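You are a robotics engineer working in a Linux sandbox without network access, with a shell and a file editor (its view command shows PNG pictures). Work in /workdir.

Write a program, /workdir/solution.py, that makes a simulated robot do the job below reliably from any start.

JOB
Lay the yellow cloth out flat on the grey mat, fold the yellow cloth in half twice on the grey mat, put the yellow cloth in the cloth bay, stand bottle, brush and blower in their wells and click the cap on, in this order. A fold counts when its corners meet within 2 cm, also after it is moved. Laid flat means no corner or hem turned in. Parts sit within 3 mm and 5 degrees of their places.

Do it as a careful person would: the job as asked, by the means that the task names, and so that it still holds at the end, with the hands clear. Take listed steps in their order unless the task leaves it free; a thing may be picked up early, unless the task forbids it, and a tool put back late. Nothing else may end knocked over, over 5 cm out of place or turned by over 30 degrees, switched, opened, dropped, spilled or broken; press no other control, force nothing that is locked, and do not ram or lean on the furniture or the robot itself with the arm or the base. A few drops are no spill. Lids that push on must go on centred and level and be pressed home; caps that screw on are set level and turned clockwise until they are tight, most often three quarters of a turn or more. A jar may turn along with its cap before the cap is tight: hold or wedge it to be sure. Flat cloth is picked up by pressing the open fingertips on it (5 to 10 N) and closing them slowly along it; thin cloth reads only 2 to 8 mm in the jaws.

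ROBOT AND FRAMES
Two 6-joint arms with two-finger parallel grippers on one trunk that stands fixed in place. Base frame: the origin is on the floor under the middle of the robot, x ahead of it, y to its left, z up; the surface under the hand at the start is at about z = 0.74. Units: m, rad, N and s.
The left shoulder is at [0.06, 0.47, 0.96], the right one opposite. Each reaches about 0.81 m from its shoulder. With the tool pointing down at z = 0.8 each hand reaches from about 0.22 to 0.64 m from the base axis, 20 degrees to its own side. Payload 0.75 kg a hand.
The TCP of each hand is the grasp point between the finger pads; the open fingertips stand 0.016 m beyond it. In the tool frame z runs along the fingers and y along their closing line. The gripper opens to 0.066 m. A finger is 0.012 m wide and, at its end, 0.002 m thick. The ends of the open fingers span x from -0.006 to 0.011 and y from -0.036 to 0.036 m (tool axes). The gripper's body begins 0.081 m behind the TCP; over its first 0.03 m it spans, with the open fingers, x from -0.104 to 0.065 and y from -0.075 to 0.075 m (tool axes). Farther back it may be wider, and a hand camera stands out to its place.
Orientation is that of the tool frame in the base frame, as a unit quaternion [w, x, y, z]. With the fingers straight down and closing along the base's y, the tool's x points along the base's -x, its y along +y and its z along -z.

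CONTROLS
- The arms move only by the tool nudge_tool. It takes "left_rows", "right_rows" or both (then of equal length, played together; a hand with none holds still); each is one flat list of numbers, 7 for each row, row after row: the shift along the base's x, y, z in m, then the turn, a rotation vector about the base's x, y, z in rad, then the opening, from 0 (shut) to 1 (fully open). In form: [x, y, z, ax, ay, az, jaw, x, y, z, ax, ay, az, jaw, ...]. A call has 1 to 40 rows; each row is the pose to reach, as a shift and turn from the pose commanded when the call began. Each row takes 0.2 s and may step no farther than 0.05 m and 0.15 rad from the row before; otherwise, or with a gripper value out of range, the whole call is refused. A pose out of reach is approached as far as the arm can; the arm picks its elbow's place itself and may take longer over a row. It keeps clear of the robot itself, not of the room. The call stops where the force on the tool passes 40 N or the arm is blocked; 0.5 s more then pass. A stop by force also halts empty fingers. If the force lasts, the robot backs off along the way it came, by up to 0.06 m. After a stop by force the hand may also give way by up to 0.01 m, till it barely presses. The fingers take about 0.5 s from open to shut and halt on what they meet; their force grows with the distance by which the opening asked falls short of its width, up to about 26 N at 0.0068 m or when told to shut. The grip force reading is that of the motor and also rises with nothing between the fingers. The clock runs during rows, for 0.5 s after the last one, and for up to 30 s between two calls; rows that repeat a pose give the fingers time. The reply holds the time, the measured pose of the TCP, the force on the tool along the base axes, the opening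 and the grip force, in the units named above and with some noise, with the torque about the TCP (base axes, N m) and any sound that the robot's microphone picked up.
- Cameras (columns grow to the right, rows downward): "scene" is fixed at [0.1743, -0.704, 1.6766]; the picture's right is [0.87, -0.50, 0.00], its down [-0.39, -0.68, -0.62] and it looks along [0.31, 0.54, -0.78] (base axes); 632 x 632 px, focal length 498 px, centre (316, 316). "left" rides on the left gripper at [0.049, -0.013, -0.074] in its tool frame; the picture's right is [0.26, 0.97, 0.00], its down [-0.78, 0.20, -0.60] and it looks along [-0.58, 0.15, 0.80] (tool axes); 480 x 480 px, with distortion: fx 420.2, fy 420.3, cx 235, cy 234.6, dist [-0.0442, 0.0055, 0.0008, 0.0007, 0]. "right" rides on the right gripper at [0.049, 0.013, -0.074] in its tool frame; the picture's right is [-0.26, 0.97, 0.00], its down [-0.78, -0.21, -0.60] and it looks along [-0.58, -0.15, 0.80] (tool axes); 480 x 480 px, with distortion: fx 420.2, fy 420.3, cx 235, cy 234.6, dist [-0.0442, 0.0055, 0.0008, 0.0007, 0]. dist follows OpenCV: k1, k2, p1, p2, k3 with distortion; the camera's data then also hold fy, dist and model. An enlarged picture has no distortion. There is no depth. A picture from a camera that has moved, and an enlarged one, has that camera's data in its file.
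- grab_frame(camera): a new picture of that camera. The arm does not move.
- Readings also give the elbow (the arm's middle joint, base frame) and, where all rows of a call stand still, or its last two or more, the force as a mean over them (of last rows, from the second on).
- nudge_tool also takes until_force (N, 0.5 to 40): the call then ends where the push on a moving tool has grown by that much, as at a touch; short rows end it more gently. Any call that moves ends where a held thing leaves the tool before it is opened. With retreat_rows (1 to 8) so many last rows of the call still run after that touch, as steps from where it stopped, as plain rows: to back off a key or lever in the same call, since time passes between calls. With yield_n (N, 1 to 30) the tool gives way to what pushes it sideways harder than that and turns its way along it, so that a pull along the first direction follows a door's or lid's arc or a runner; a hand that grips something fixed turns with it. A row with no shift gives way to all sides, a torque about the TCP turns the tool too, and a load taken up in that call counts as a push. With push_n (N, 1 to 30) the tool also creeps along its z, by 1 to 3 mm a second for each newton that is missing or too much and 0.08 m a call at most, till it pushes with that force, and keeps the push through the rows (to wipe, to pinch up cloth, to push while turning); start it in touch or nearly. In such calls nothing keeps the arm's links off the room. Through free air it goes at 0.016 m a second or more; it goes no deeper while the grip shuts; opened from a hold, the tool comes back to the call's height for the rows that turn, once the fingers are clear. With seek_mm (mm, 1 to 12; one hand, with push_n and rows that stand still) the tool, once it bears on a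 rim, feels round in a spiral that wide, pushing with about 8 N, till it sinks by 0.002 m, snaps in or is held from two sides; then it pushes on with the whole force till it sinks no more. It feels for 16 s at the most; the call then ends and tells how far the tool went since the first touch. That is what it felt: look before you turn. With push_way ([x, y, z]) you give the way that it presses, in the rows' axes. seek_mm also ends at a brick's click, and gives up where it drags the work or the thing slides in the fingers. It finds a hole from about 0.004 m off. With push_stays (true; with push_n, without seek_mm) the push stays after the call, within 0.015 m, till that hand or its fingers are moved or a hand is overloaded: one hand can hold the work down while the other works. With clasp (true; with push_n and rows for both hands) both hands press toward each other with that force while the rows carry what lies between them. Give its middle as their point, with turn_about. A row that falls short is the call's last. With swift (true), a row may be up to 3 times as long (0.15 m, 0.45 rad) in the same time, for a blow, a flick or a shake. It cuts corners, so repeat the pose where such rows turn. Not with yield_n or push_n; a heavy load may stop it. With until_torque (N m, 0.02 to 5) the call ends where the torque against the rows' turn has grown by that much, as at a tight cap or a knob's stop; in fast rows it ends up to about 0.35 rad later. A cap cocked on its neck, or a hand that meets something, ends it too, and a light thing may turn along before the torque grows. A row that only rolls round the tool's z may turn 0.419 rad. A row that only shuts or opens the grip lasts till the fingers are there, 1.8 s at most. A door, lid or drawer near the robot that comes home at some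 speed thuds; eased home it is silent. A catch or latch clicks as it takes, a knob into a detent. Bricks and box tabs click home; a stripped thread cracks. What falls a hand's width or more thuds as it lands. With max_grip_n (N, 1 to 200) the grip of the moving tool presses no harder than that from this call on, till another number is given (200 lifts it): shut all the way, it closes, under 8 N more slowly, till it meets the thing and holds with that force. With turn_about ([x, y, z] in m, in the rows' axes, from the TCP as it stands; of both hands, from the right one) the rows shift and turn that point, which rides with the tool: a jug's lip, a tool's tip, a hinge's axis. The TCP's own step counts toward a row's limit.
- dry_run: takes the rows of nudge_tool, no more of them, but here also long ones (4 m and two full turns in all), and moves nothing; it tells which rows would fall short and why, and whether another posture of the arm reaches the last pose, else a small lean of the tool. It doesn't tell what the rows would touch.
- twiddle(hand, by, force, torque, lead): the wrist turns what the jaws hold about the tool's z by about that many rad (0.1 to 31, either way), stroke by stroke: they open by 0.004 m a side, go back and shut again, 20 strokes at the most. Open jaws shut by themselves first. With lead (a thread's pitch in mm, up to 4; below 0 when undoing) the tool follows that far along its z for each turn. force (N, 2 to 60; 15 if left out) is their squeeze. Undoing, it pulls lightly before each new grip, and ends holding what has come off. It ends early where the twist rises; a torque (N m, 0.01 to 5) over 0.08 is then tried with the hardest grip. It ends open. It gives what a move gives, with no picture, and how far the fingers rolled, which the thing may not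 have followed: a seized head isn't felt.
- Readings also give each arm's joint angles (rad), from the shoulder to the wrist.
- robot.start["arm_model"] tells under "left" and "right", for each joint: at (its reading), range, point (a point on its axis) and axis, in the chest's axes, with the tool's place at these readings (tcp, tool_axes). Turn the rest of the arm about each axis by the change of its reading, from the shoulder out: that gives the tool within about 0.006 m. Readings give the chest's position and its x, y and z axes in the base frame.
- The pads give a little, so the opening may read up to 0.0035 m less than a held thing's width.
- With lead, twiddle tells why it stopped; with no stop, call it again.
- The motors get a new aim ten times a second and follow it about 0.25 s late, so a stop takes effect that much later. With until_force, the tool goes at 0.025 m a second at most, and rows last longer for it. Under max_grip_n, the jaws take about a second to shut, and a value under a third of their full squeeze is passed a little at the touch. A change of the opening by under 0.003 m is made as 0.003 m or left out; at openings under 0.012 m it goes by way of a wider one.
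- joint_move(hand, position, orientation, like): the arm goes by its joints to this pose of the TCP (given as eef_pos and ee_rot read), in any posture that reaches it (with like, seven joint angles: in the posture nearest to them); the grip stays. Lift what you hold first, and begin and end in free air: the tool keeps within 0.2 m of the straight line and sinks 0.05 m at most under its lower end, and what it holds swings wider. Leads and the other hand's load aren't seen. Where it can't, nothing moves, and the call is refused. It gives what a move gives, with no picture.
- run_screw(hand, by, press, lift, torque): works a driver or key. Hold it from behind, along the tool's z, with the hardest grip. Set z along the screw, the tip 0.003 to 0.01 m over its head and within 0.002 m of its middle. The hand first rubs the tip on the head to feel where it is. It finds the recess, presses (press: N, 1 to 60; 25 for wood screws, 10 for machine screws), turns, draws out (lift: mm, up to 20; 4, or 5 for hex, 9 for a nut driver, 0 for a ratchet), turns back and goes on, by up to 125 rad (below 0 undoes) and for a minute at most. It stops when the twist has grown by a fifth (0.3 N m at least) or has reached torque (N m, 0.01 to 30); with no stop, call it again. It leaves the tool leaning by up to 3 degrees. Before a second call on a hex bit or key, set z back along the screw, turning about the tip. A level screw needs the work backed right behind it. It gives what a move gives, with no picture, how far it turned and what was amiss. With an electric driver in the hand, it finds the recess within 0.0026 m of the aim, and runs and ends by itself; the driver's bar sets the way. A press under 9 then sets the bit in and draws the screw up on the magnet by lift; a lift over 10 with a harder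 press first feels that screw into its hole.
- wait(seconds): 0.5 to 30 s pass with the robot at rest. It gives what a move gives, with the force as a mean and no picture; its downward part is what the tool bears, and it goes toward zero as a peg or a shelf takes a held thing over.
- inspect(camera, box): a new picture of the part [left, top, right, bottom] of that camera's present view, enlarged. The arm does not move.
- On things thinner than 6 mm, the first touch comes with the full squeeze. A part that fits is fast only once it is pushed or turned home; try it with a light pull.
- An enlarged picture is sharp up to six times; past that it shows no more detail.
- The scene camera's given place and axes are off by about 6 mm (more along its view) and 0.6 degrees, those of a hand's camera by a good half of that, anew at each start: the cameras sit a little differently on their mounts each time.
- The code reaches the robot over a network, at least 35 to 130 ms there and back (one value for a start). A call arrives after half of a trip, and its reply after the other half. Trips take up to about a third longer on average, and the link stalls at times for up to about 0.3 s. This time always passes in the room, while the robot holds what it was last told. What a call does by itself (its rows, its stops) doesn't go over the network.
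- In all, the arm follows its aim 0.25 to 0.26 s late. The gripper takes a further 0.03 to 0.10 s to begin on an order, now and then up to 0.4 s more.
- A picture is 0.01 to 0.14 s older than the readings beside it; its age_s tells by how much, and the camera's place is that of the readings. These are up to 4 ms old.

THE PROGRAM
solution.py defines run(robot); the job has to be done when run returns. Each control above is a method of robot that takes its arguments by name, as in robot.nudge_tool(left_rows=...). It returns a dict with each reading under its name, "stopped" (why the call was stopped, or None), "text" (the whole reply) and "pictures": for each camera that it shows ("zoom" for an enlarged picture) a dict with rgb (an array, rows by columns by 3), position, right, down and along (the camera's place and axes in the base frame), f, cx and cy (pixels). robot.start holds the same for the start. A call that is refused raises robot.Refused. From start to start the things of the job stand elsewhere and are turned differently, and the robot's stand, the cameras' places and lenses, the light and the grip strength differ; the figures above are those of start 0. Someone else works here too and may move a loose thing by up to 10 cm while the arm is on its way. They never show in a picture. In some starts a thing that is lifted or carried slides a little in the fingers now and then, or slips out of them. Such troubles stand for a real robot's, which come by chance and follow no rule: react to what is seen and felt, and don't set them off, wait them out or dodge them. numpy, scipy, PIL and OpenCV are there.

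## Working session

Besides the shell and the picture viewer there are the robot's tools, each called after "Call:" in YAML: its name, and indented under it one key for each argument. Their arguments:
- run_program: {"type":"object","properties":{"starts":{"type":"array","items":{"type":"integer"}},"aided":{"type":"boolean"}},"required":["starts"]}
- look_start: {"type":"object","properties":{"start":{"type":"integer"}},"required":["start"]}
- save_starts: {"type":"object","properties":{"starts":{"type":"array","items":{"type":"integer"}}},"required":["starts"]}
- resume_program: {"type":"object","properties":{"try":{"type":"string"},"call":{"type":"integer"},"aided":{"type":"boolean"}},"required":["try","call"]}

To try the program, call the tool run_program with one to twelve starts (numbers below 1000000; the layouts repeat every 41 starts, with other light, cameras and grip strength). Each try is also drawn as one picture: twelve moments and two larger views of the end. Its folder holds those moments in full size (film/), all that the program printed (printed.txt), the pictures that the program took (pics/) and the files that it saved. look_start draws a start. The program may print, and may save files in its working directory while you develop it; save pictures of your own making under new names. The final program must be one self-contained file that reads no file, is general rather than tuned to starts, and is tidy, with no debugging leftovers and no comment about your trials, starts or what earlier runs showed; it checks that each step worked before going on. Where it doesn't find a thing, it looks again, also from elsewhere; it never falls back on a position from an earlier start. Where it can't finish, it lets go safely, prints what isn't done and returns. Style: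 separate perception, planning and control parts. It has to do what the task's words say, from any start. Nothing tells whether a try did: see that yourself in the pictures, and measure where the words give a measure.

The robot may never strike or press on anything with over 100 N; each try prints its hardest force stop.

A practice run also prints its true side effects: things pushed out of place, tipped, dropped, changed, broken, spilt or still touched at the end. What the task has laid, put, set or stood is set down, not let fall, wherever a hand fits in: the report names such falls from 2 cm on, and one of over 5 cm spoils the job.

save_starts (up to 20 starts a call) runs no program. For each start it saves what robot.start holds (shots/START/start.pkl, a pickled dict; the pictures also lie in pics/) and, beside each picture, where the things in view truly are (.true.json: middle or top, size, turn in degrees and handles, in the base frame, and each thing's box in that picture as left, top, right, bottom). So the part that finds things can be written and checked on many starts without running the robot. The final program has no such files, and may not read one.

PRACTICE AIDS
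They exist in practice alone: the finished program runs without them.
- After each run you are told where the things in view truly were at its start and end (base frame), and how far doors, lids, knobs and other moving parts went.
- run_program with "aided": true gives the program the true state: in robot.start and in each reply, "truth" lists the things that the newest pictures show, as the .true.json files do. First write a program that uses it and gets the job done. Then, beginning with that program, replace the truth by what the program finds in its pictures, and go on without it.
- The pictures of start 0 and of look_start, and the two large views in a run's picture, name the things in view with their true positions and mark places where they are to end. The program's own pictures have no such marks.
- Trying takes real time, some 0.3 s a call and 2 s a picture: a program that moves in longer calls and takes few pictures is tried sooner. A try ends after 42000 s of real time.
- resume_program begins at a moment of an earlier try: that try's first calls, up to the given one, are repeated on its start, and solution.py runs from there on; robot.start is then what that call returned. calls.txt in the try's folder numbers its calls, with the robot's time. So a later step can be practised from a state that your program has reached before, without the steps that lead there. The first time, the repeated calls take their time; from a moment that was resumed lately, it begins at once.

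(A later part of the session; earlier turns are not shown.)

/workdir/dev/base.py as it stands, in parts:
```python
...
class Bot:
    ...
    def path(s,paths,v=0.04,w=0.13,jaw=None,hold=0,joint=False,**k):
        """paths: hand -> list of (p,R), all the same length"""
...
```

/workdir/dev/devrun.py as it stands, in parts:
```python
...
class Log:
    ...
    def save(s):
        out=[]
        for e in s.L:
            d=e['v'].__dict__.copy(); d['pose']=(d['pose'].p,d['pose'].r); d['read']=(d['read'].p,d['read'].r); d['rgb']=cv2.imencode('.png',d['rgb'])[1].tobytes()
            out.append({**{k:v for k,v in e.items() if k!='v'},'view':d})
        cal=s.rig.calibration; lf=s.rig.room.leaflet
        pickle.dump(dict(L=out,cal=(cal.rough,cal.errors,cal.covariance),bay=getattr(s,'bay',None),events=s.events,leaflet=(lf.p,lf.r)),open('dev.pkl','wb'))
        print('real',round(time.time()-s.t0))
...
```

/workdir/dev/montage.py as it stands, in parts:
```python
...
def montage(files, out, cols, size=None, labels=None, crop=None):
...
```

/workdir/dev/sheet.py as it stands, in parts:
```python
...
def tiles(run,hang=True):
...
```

View /tmp/a.png

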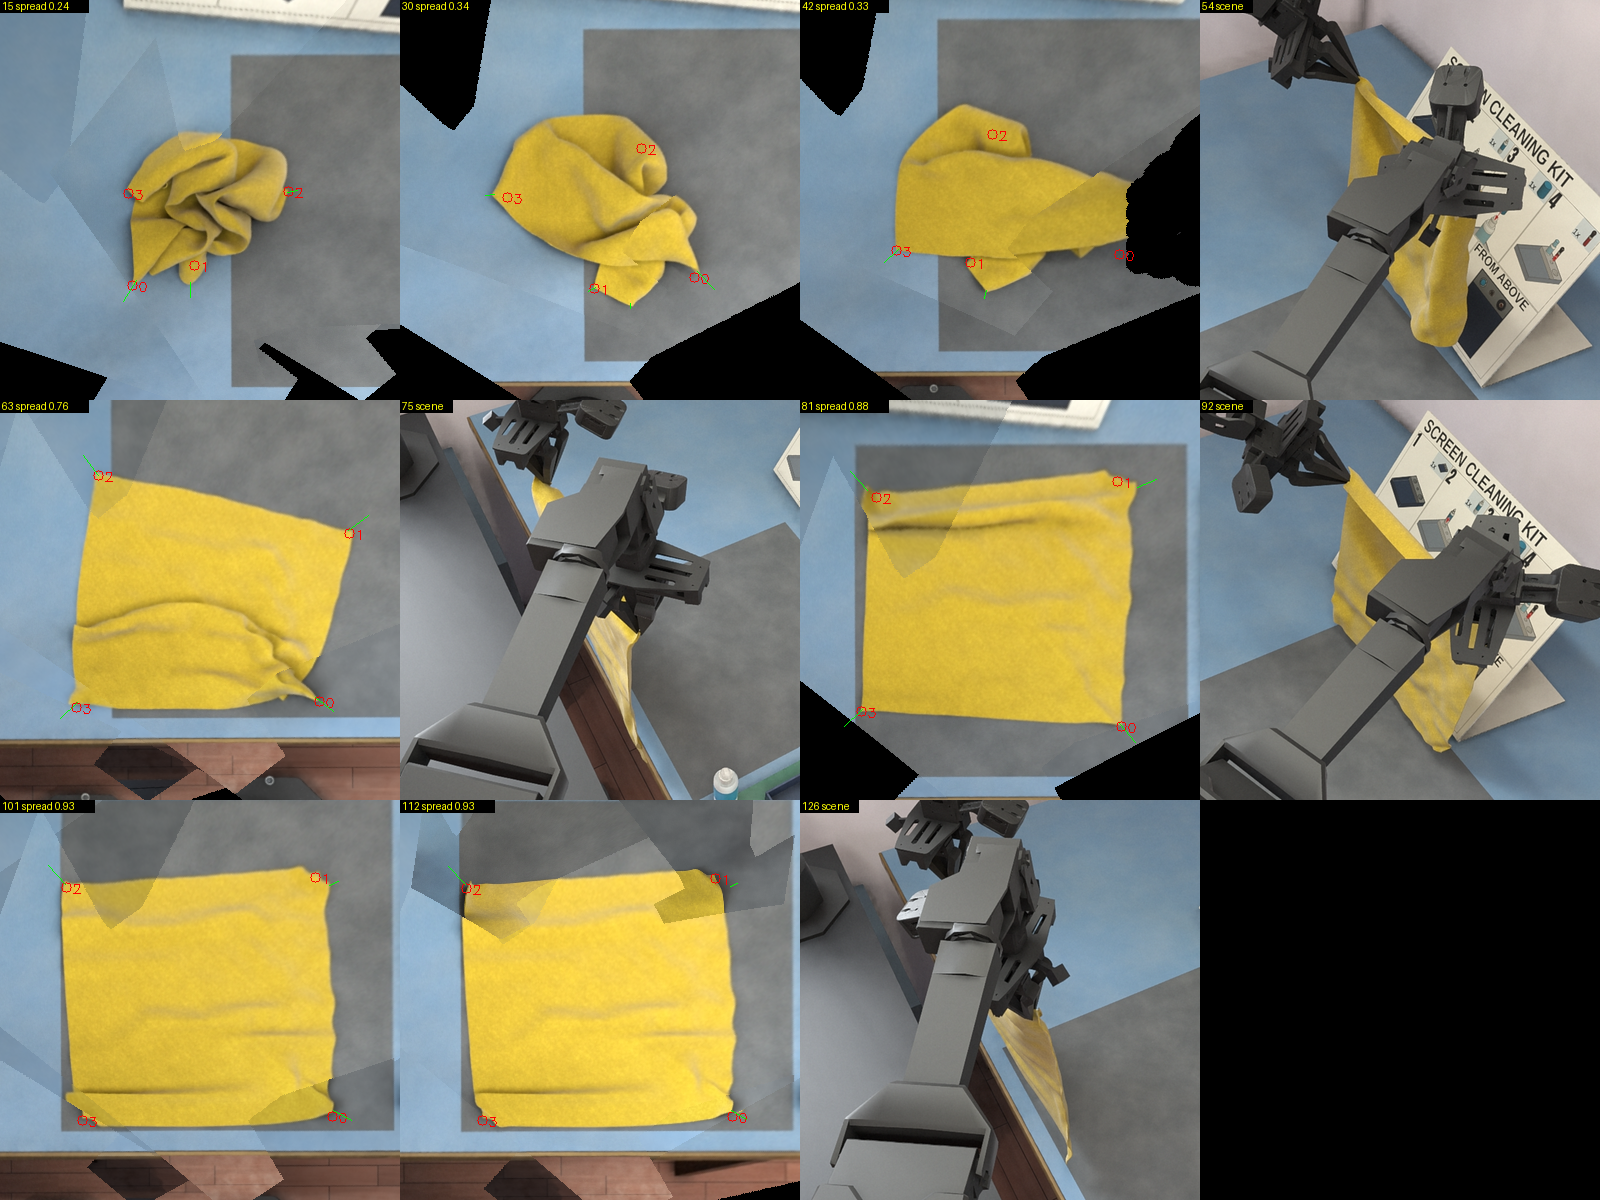

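View /tmp/b.png

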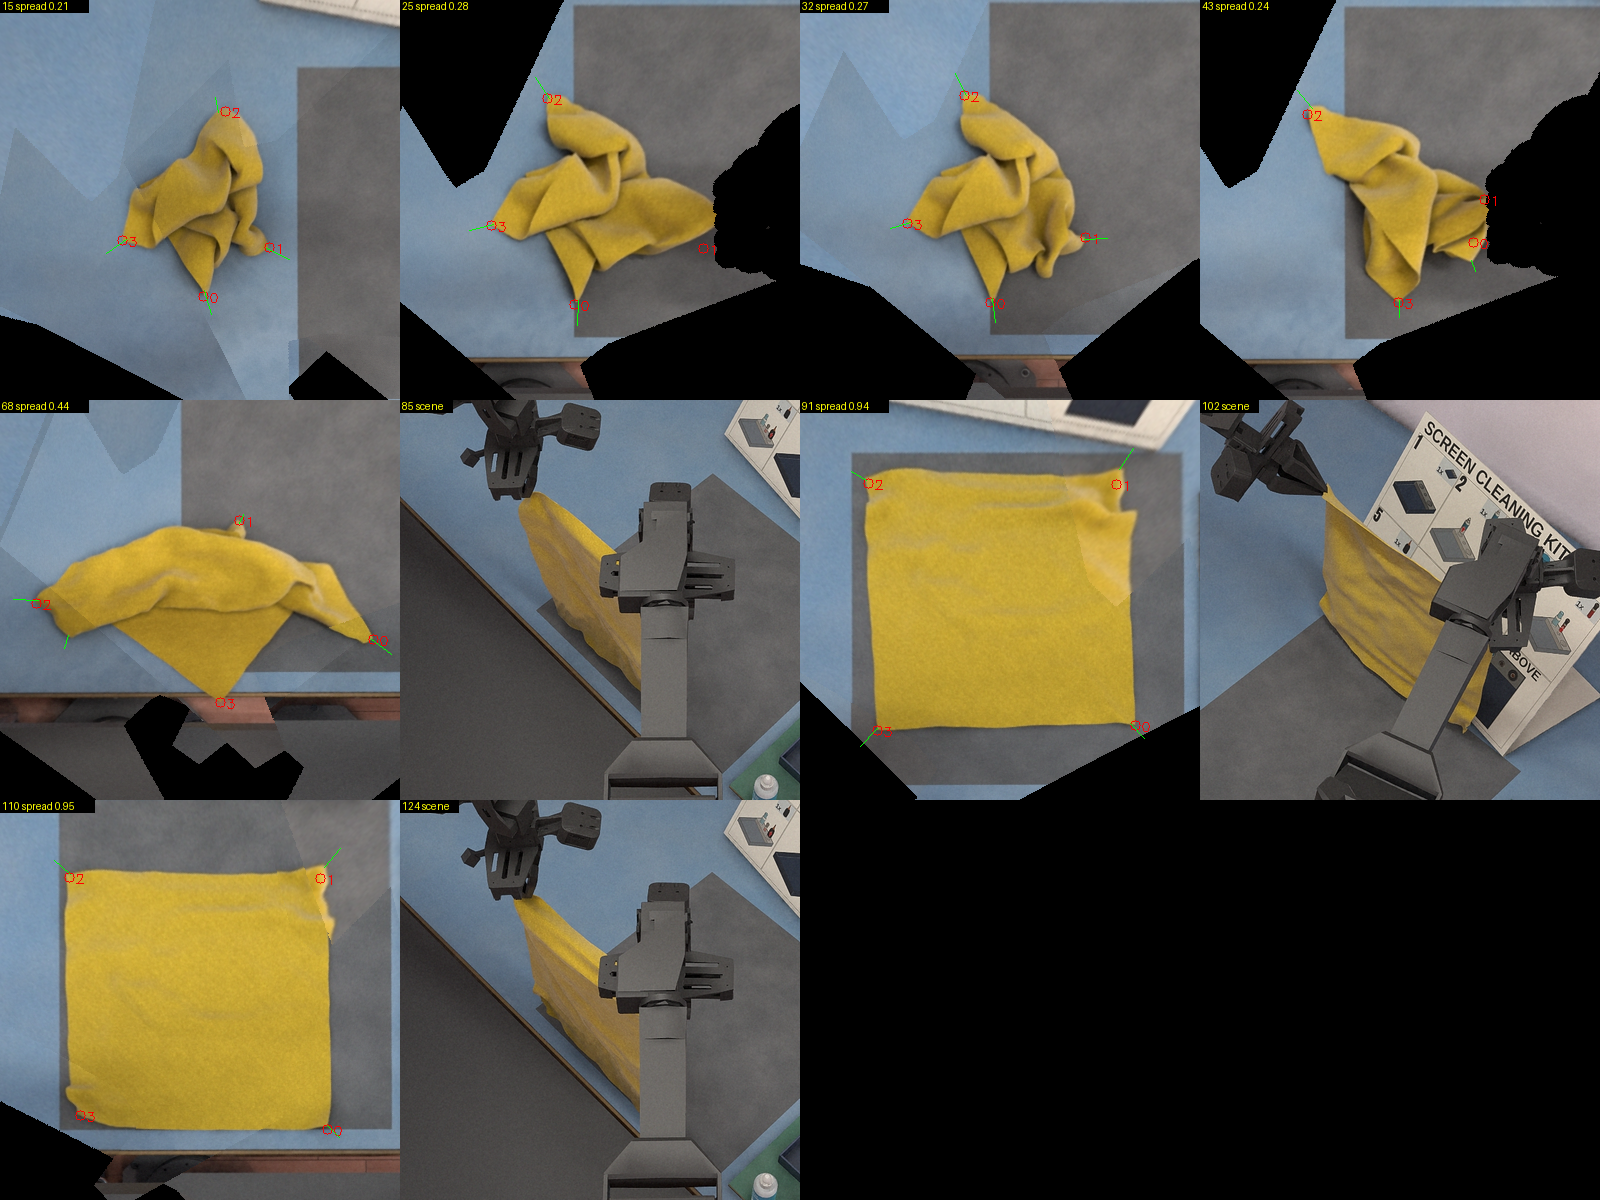

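```bash
cd /workdir; python dev/sheet.py 019_start16,019_start10,019_start11 /tmp/a.png 5 nohang; python dev/sheet.py 019_start13,019_start19,019_start24 /tmp/b.png 5 nohang;  for s in 16; do echo == $s; cat runs/019_start$s/log.txt | sed 's/np.float64//g' | cut -c1-260 | tail -42; done
```

```text
== 16
[75 136] stretched 270 {'l': (3, 7, [354, 84, 832], 0.0021), 'r': (2, 26, [365, -186, 834], 0.0027)}
[76 140] carried {'l': (3, 7, [252, 111, 1060], 0.0021), 'r': (2, 25, [245, -150, 1060], 0.0026)} ([[206, 150, 791], [225, -146, 801], [263, -167, 1066], [254, 111, 1054]], 0.16)
[77 141] hang {'l': (3, 7, [251, 111, 1060], 0.0021), 'r': (2, 25, [245, -150, 1060], 0.0026)} ([[232, 149, 789], [254, -146, 803], [262, -167, 1066], [254, 111, 1054]], 0.12)
[79 147] carried {'l': (3, 8, [556, 109, 751], 0.002), 'r': (2, 26, [557, -149, 749], 0.0026)} ([[331, 150, 744], [332, -159, 743], [575, -168, 755], [560, 108, 744]], 0.73)
[81 150] released ([[331, 150, 744], [332, -159, 743], [570, -165, 756], [560, 121, 746]], 0.72)
[85 158] outline area 0.73 ([[331, 150, 744], [332, -159, 743], [570, -165, 756], [560, 121, 746]], 0.72) [((0.79), 1, 3), ((1.0), 2, 13), ((0.35), 3, 23), ((1.0), 0, 3)]
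[88 162] pinch {'l': ([338, 140, 740], (0.69), (0.0), 0.47), 'r': ([341, -148, 740], (2.41), (0.0), 0.47)} ([[331, 150, 744], [332, -159, 743], [570, -165, 756], [560, 121, 746]], 0.72)
[94 172] pinched {'l': (0, 15, [344, 135, 742], 0.0017), 'r': (1, 2, [344, -143, 741], 0.002)} ([[343, 134, 757], [345, -145, 741], [566, -163, 756], [557, 123, 746]], 0.71)
[95 177] carried {'l': (0, 17, [591, -5, 1055], 0.0017), 'r': (1, 2, [595, -286, 1055], 0.002)} ([[587, 9, 1063], [596, -287, 1054], [630, -317, 772], [607, -13, 766]], 0.15)
[96 178] hang {'l': (0, 16, [592, -4, 1054], 0.0017), 'r': (1, 1, [596, -286, 1055], 0.002)} ([[587, 9, 1062], [596, -287, 1054], [624, -319, 771], [601, -14, 765]], 0.13)
[98 184] carried {'l': (0, 17, [267, -6, 748], 0.0017), 'r': (1, 2, [268, -285, 746], 0.002)} ([[269, -4, 764], [269, -286, 745], [549, -306, 748], [544, -3, 741]], 0.94)
[100 192] released ([[241, 5, 751], [247, -295, 741], [549, -307, 748], [544, -3, 741]], 0.97)
[107 201] outline area 0.98 ([[240, 5, 751], [247, -295, 741], [548, -307, 748], [543, -3, 741]], 0.97) [((0.33), 1, 3), ((1.0), 2, 4), ((0.54), 3, 9), ((0.44), 0, 4)]
[107 201]    sheet [306, 312, 309, 314] ragged 9 blunt [12, 3, 11, 11] true sides [300, 302, 304, 303]
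[107 201] flat 0.97
[108 205] pinch {'l': ([392, -3, 740], (-1.56), (0.1), 0.5), 'r': ([394, -294, 740], (1.58), (0.0), 0.5)} ([[240, 5, 751], [247, -295, 741], [548, -307, 748], [543, -3, 741]], 0.97)
[114 213] pinched {'l': (3, 140, [394, -9, 743], 0.0022), 'r': (1, 137, [397, -293, 741], 0.0023)} ([[254, 7, 749], [261, -300, 741], [542, -311, 744], [533, 0, 741]], 0.91)
[115 216] carried {'l': (3, 135, [522, 2, 899], 0.0021), 'r': (1, 138, [523, -287, 904], 0.0023)} ([[506, 8, 756], [529, -290, 766], [530, -306, 759], [518, 1, 764]], 0.09)
[116 218] hang {'l': (3, 136, [524, 3, 900], 0.0021), 'r': (1, 138, [523, -287, 904], 0.0023)} ([[511, 9, 755], [530, -290, 766], [531, -306, 759], [523, 1, 764]], 0.09)
[118 222] carried {'l': (0, 135, [351, -3, 748], 0.0021), 'r': (1, 119, [352, -289, 746], 0.0023)} ([[485, 9, 741], [471, -299, 751], [488, -310, 753], [491, -1, 741]], 0.48)
[120 226] released ([[486, 6, 741], [467, -302, 752], [483, -312, 753], [493, -4, 741]], 0.49)
[123 229] outline area 0.49 ([[486, 6, 741], [466, -302, 752], [483, -312, 753], [493, -4, 741]], 0.49) [((1.0), 1, 124), ((1.0), 2, 13), ((0.97), 0, 137)]
[123 229]    sheet [146, 316, 155, 316] ragged 9 blunt [5, 3, 12, 5] true sides [309, 20, 308, 12]
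[123 229] fold1 [309, 318, 12, 20, 299, 308]
[124 233] pinch {'r': ([429, -149, 740], (-0.04), (0.0), 0.8)} ([[486, 6, 741], [466, -302, 752], [483, -312, 753], [493, -4, 741]], 0.49)
[129 245] pinched {'r': (3, 137, [434, -145, 742], 0.0038)} ([[498, -12, 741], [485, -277, 750], [509, -272, 753], [504, -28, 741]], 0.43)
[130 247] carried {'r': (3, 131, [403, -99, 891], 0.0035)} ([[455, -94, 746], [464, -102, 758], [498, -116, 778], [469, -94, 778]], 0.1)
[131 248] hang {'r': (3, 131, [404, -97, 893], 0.0035)} ([[456, -104, 748], [463, -112, 758], [497, -130, 780], [469, -103, 779]], 0.1)
[133 252] carried {'r': (3, 129, [414, -262, 749], 0.0034)} ([[468, -129, 741], [475, -138, 741], [515, -170, 741], [485, -155, 741]], 0.26)
[135 255] released ([[468, -128, 741], [475, -136, 741], [515, -168, 741], [486, -154, 741]], 0.27)
[138 259] outline area 0.27 ([[468, -128, 741], [475, -136, 741], [515, -168, 741], [486, -154, 741]], 0.27) [((0.91), 3, 198), ((1.0), 2, 155), ((0.4), 2, 3), ((1.0), 0, 129)]
[138 259]    sheet [166, 186, 180, 131] ragged 21 blunt [4, 1, 27, 1] true sides [11, 51, 32, 32]
[138 259] fold2 [11, 62, 32, 51, 21, 32]
[139 263] pinch {'r': ([402, -276, 740], (1.39), (0.0), 0.55)} ([[468, -128, 741], [475, -136, 741], [515, -168, 741], [486, -154, 741]], 0.27)
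[144 269] pinched {'r': (3, 143, [407, -274, 743], 0.0035)} ([[471, -131, 741], [477, -140, 741], [517, -180, 741], [489, -157, 741]], 0.24)
[145 272] carried {'r': (3, 123, [414, -219, 903], 0.0032)} ([[445, -149, 781], [441, -162, 773], [454, -211, 758], [458, -168, 801]], 0.11)
[146 274] carried {'r': (3, 124, [419, -408, 942], 0.0034)} ([[436, -331, 820], [433, -343, 812], [453, -390, 795], [452, -349, 838]], 0.11)
[147 276] hang {'r': (3, 124, [418, -409, 941], 0.0034)} ([[437, -331, 819], [435, -344, 811], [455, -390, 796], [453, -350, 838]], 0.11)
[149 279] carried {'r': (3, 127, [420, -587, 767], 0.0034)} ([[415, -430, 756], [424, -434, 753], [482, -471, 755], [434, -460, 758]], 0.18)
[151 282] released ([[417, -428, 753], [426, -433, 753], [483, -470, 754], [435, -459, 758]], 0.18)
[157 291] outline area 0.17 ([[417, -428, 753], [426, -433, 753], [483, -470, 754], [435, -459, 758]], 0.18) [((0.35), 3, 148), ((0.57), 2, 134), ((0.85), 2, 4)]
[157 291] stow [10, 78, 36, 67, 28, 49]
```

View /tmp/a.png

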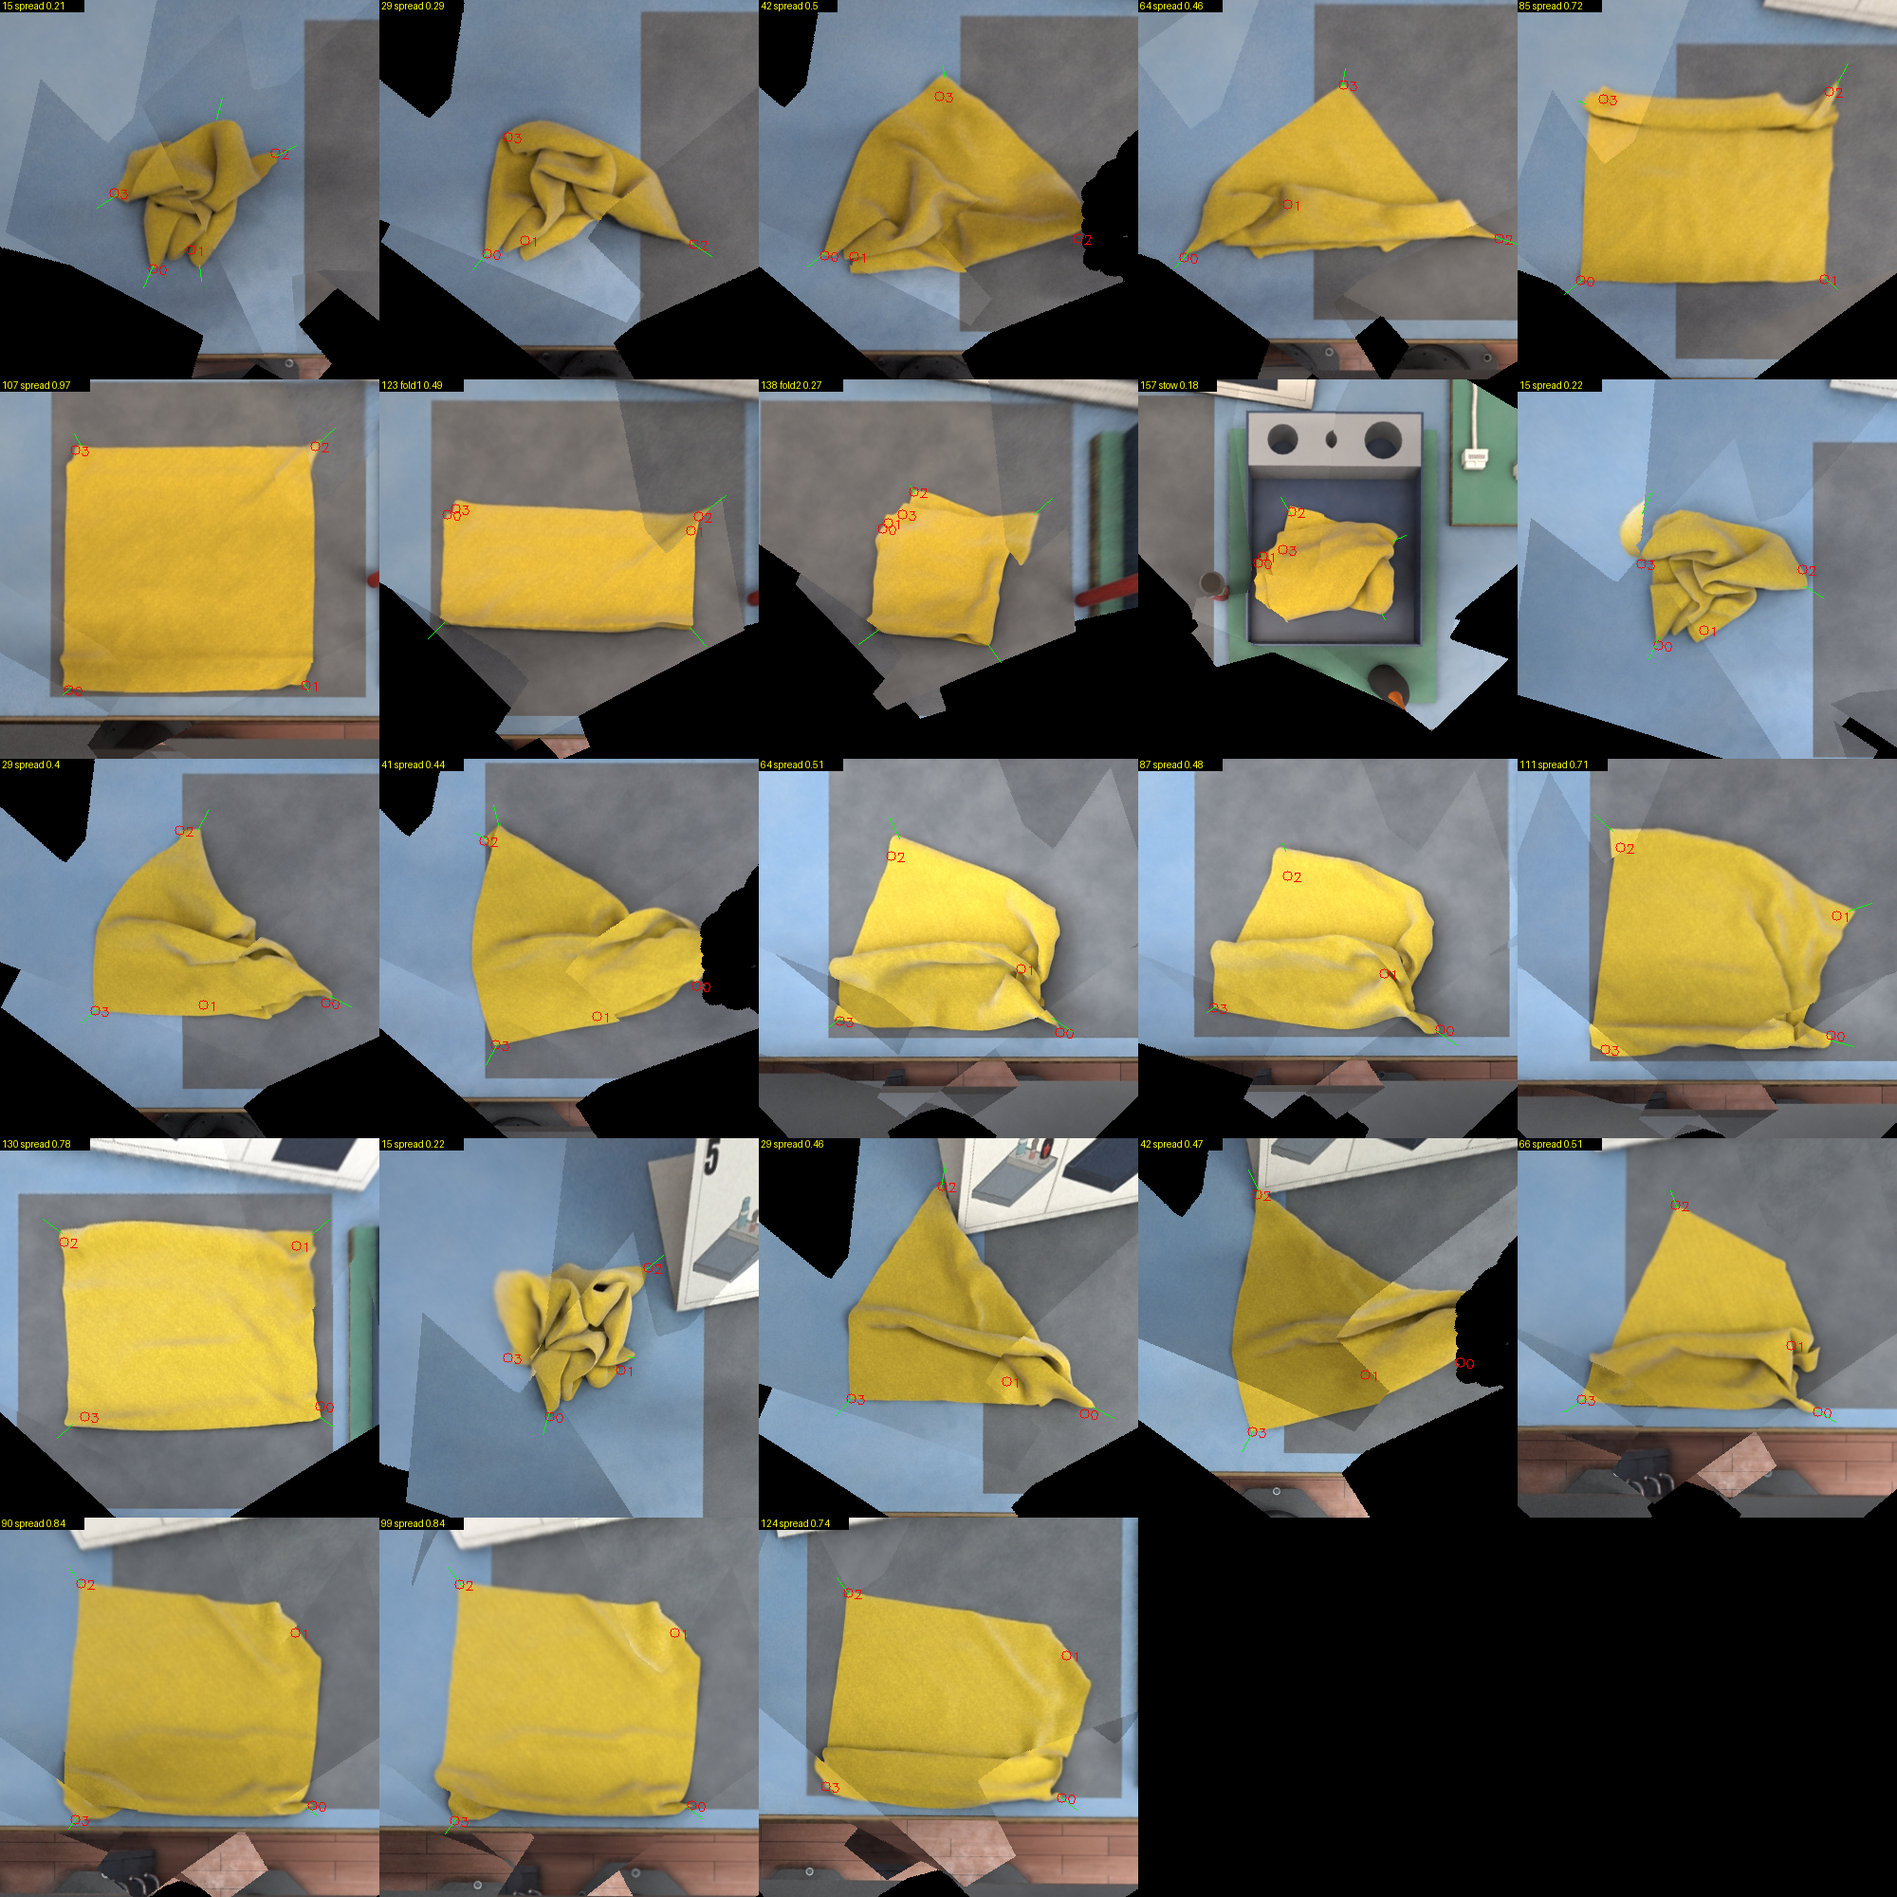

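View /tmp/b.png

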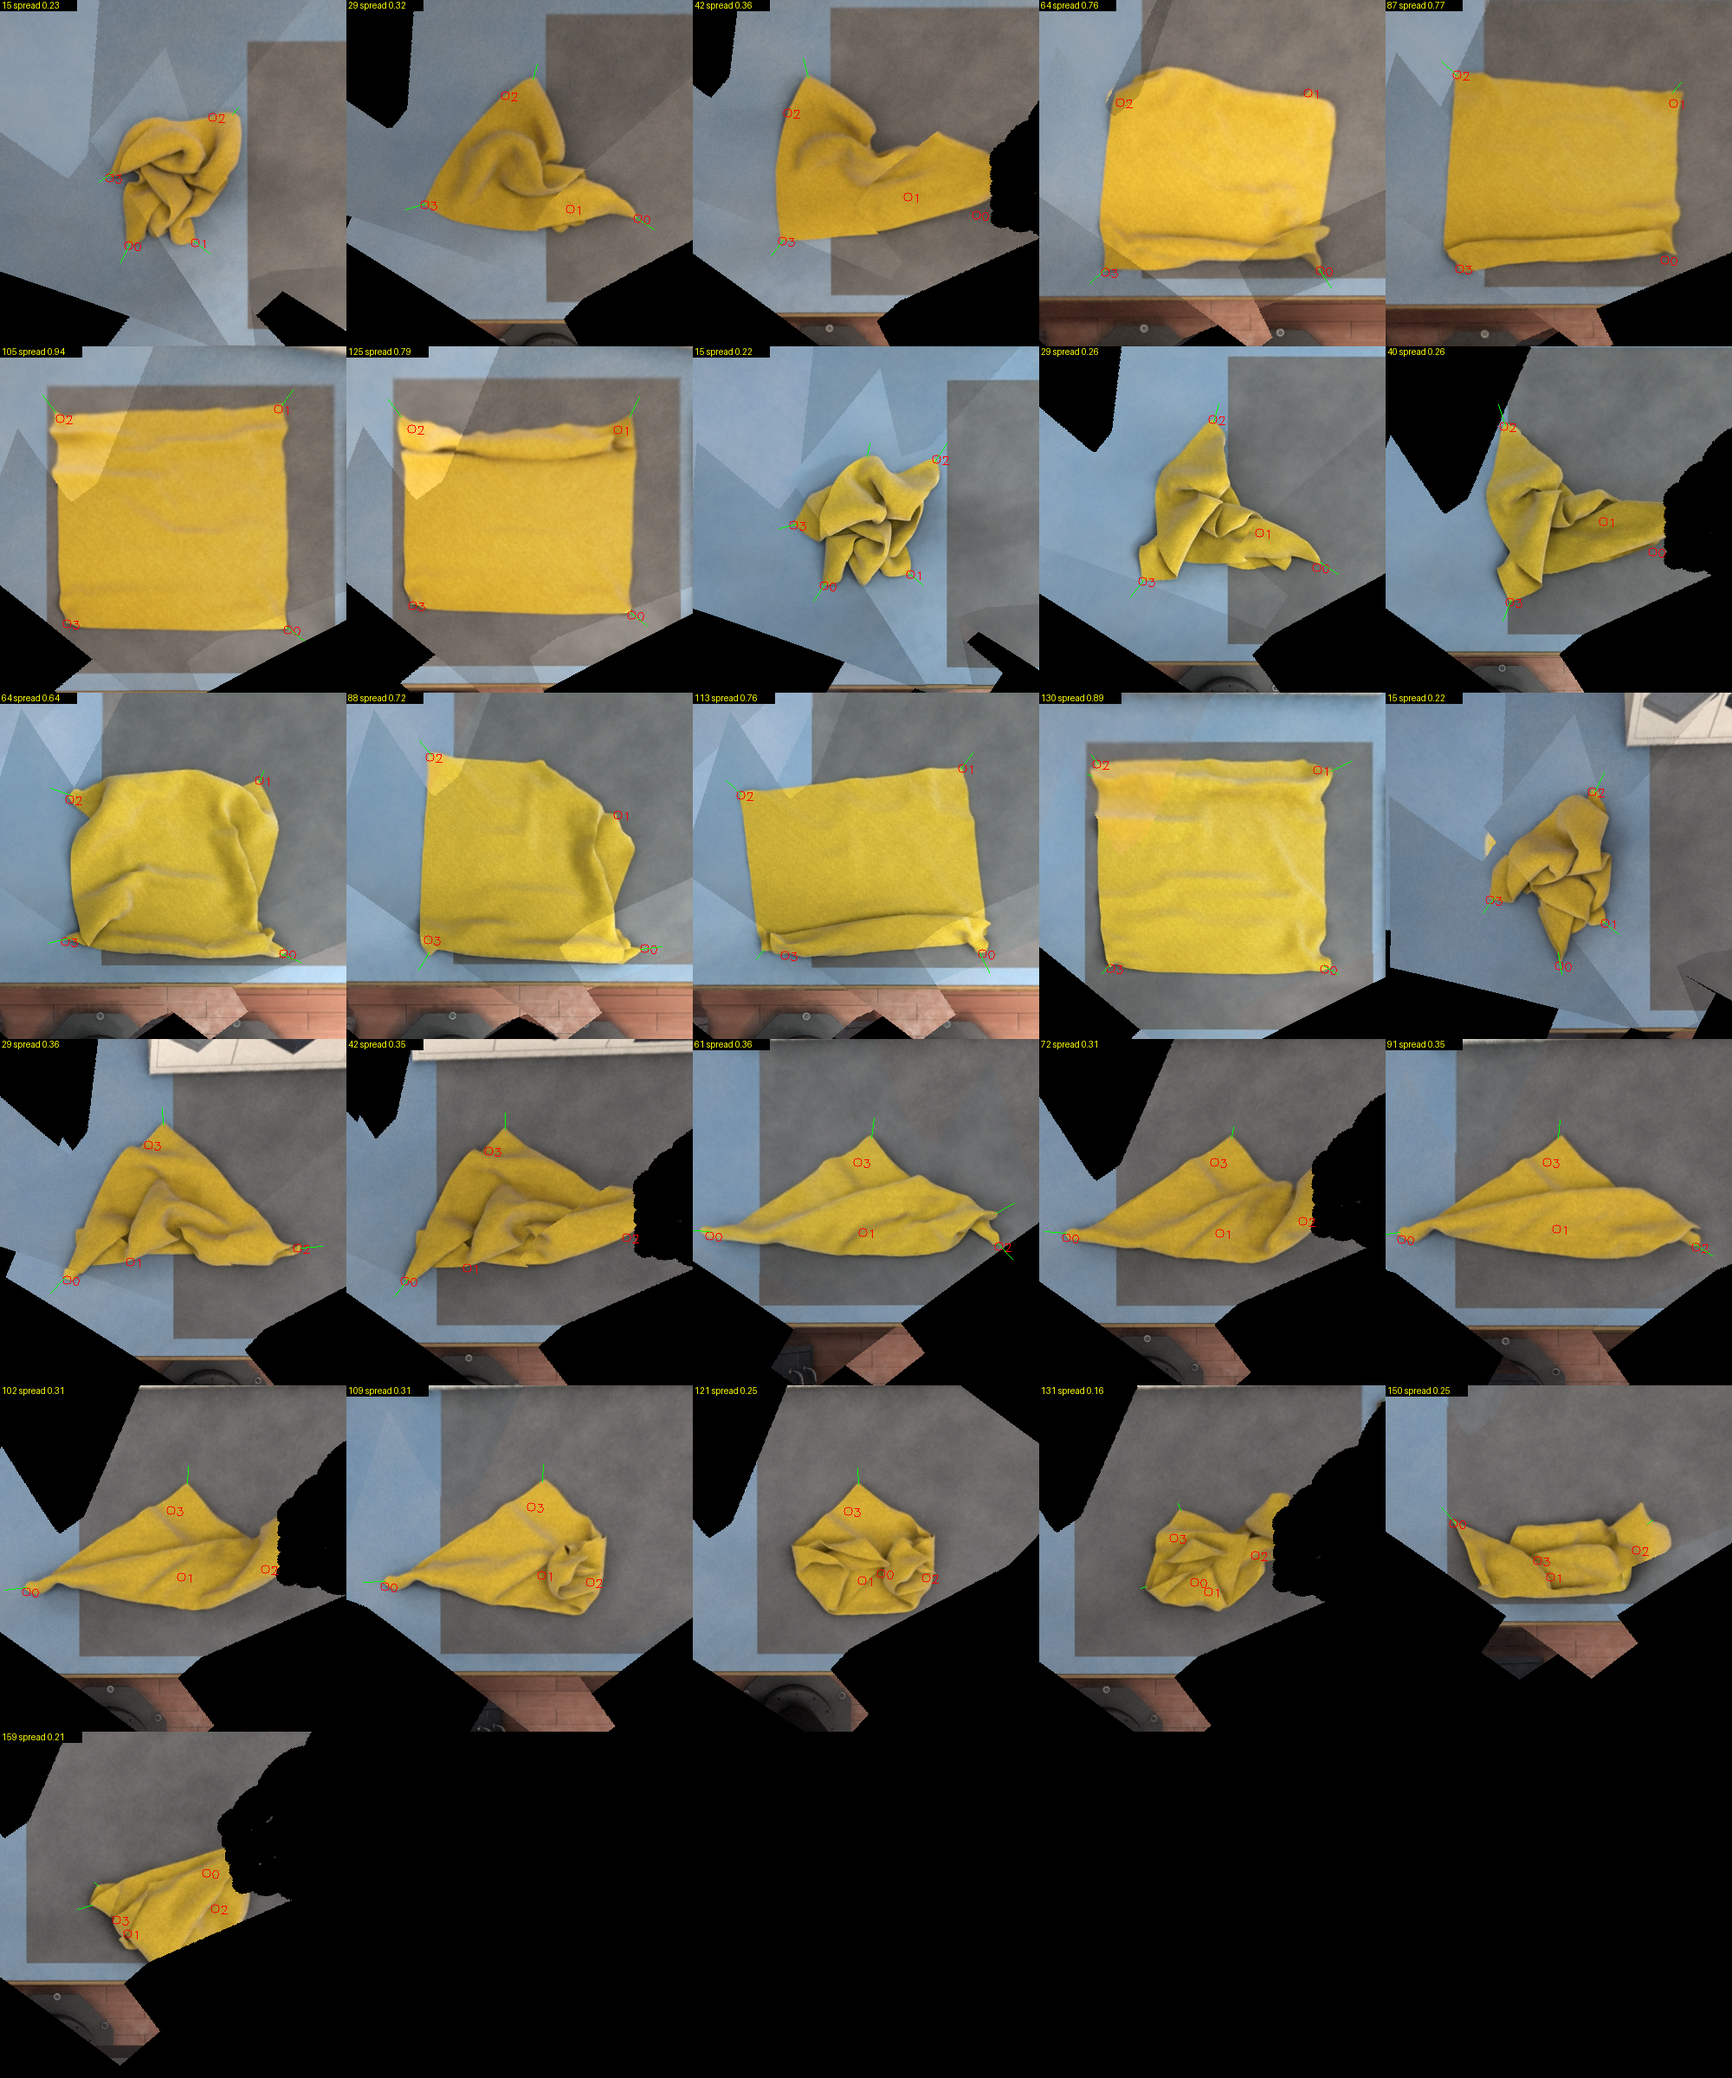

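```bash
cd /workdir; python - <<'E'
import sys; sys.path.insert(0,'dev')
from sheet import *
T=[t for r in ('019_start10','019_start19','019_start13') for t in tiles(r) if 'scene' in t[1]]
montage([t[0] for t in T],'/tmp/a.png',4,380,[t[1] for t in T])
E
python dev/sheet.py 019_start3,019_start32 /tmp/b.png 6 nohang; python - <<'E'
from PIL import Image
im=Image.open('/tmp/b.png'); im.resize((im.width*2//3,im.height*2//3)).save('/tmp/b.png')
E
grep -h "STOP" runs/019_*/log.txt | cut -c1-200 | sed 's/^\[[0-9 ]*\]//' | sort | uniq -c | sort -rn | head; grep -h -B3 "40 N\|force" runs/019_start{7,32}/log.txt | sed 's/np.float64//g' | cut -c1-250; grep -h raised runs/019_*/log.txt| sed 's/^\[[0-9 ]*\]//' | sort | uniq -c
```

```text
      2  STOP stopped in row 2 (right hand): the held thing left the tool; the commanded pose is now the measured one
      2  STOP stopped in row 2 (left hand): the force on the tool passed its limit at 40 N (the readings are from after the stop); the commanded pose is now the measured one
      1  STOP stopped in row 4 (left hand): the held thing left the tool; the commanded pose is now the measured one
      1  STOP stopped in row 3 (left hand): the held thing left the tool; the commanded pose is now the measured one
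[73 124] carried {'r': (0, 22, [401, -100, 803], 0.0017)} ([[403, -123, 802], [369, 1, 741], [381, 202, 758], [308, -30, 741]], 0.32)
[77 129] outline area 0.34 ([[403, -122, 802], [368, 1, 741], [381, 202, 758], [308, -30, 741]], 0.32) [((1.0), 2, 6)]
[79 132] pinch {'l': ([373, 179, 740], (-1.98), (0.0), 0.7)} ([[404, -122, 802], [368, 1, 741], [381, 202, 758], [308, -30, 741]], 0.31)
[84 138] STOP stopped in row 2 (left hand): the force on the tool passed its limit at 40 N (the readings are from after the stop); the commanded pose is now the measured one
--
[69 133] carried {'r': (2, 24, [350, -102, 804], 0.0024)} ([[320, 199, 751], [334, 32, 741], [360, -122, 796], [473, -13, 741]], 0.4)
[71 136] outline area 0.40 ([[320, 199, 751], [334, 32, 741], [361, -121, 796], [473, -13, 741]], 0.4) [((1.0), 0, 8)]
[73 139] pinch {'l': ([330, 179, 740], (-1.1), (0.0), 0.7)} ([[320, 199, 751], [334, 32, 741], [361, -121, 796], [473, -13, 741]], 0.4)
[79 145] STOP stopped in row 2 (left hand): the force on the tool passed its limit at 40 N (the readings are from after the stop); the commanded pose is now the measured one
      1  carry raised Failed('the cloth slipped out')
      1  pinch raised Failed('a pinch came up empty')
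      1  pinch raised Failed('a pose is out of reach')
      1  stretch raised Failed('the cloth slipped out')
```

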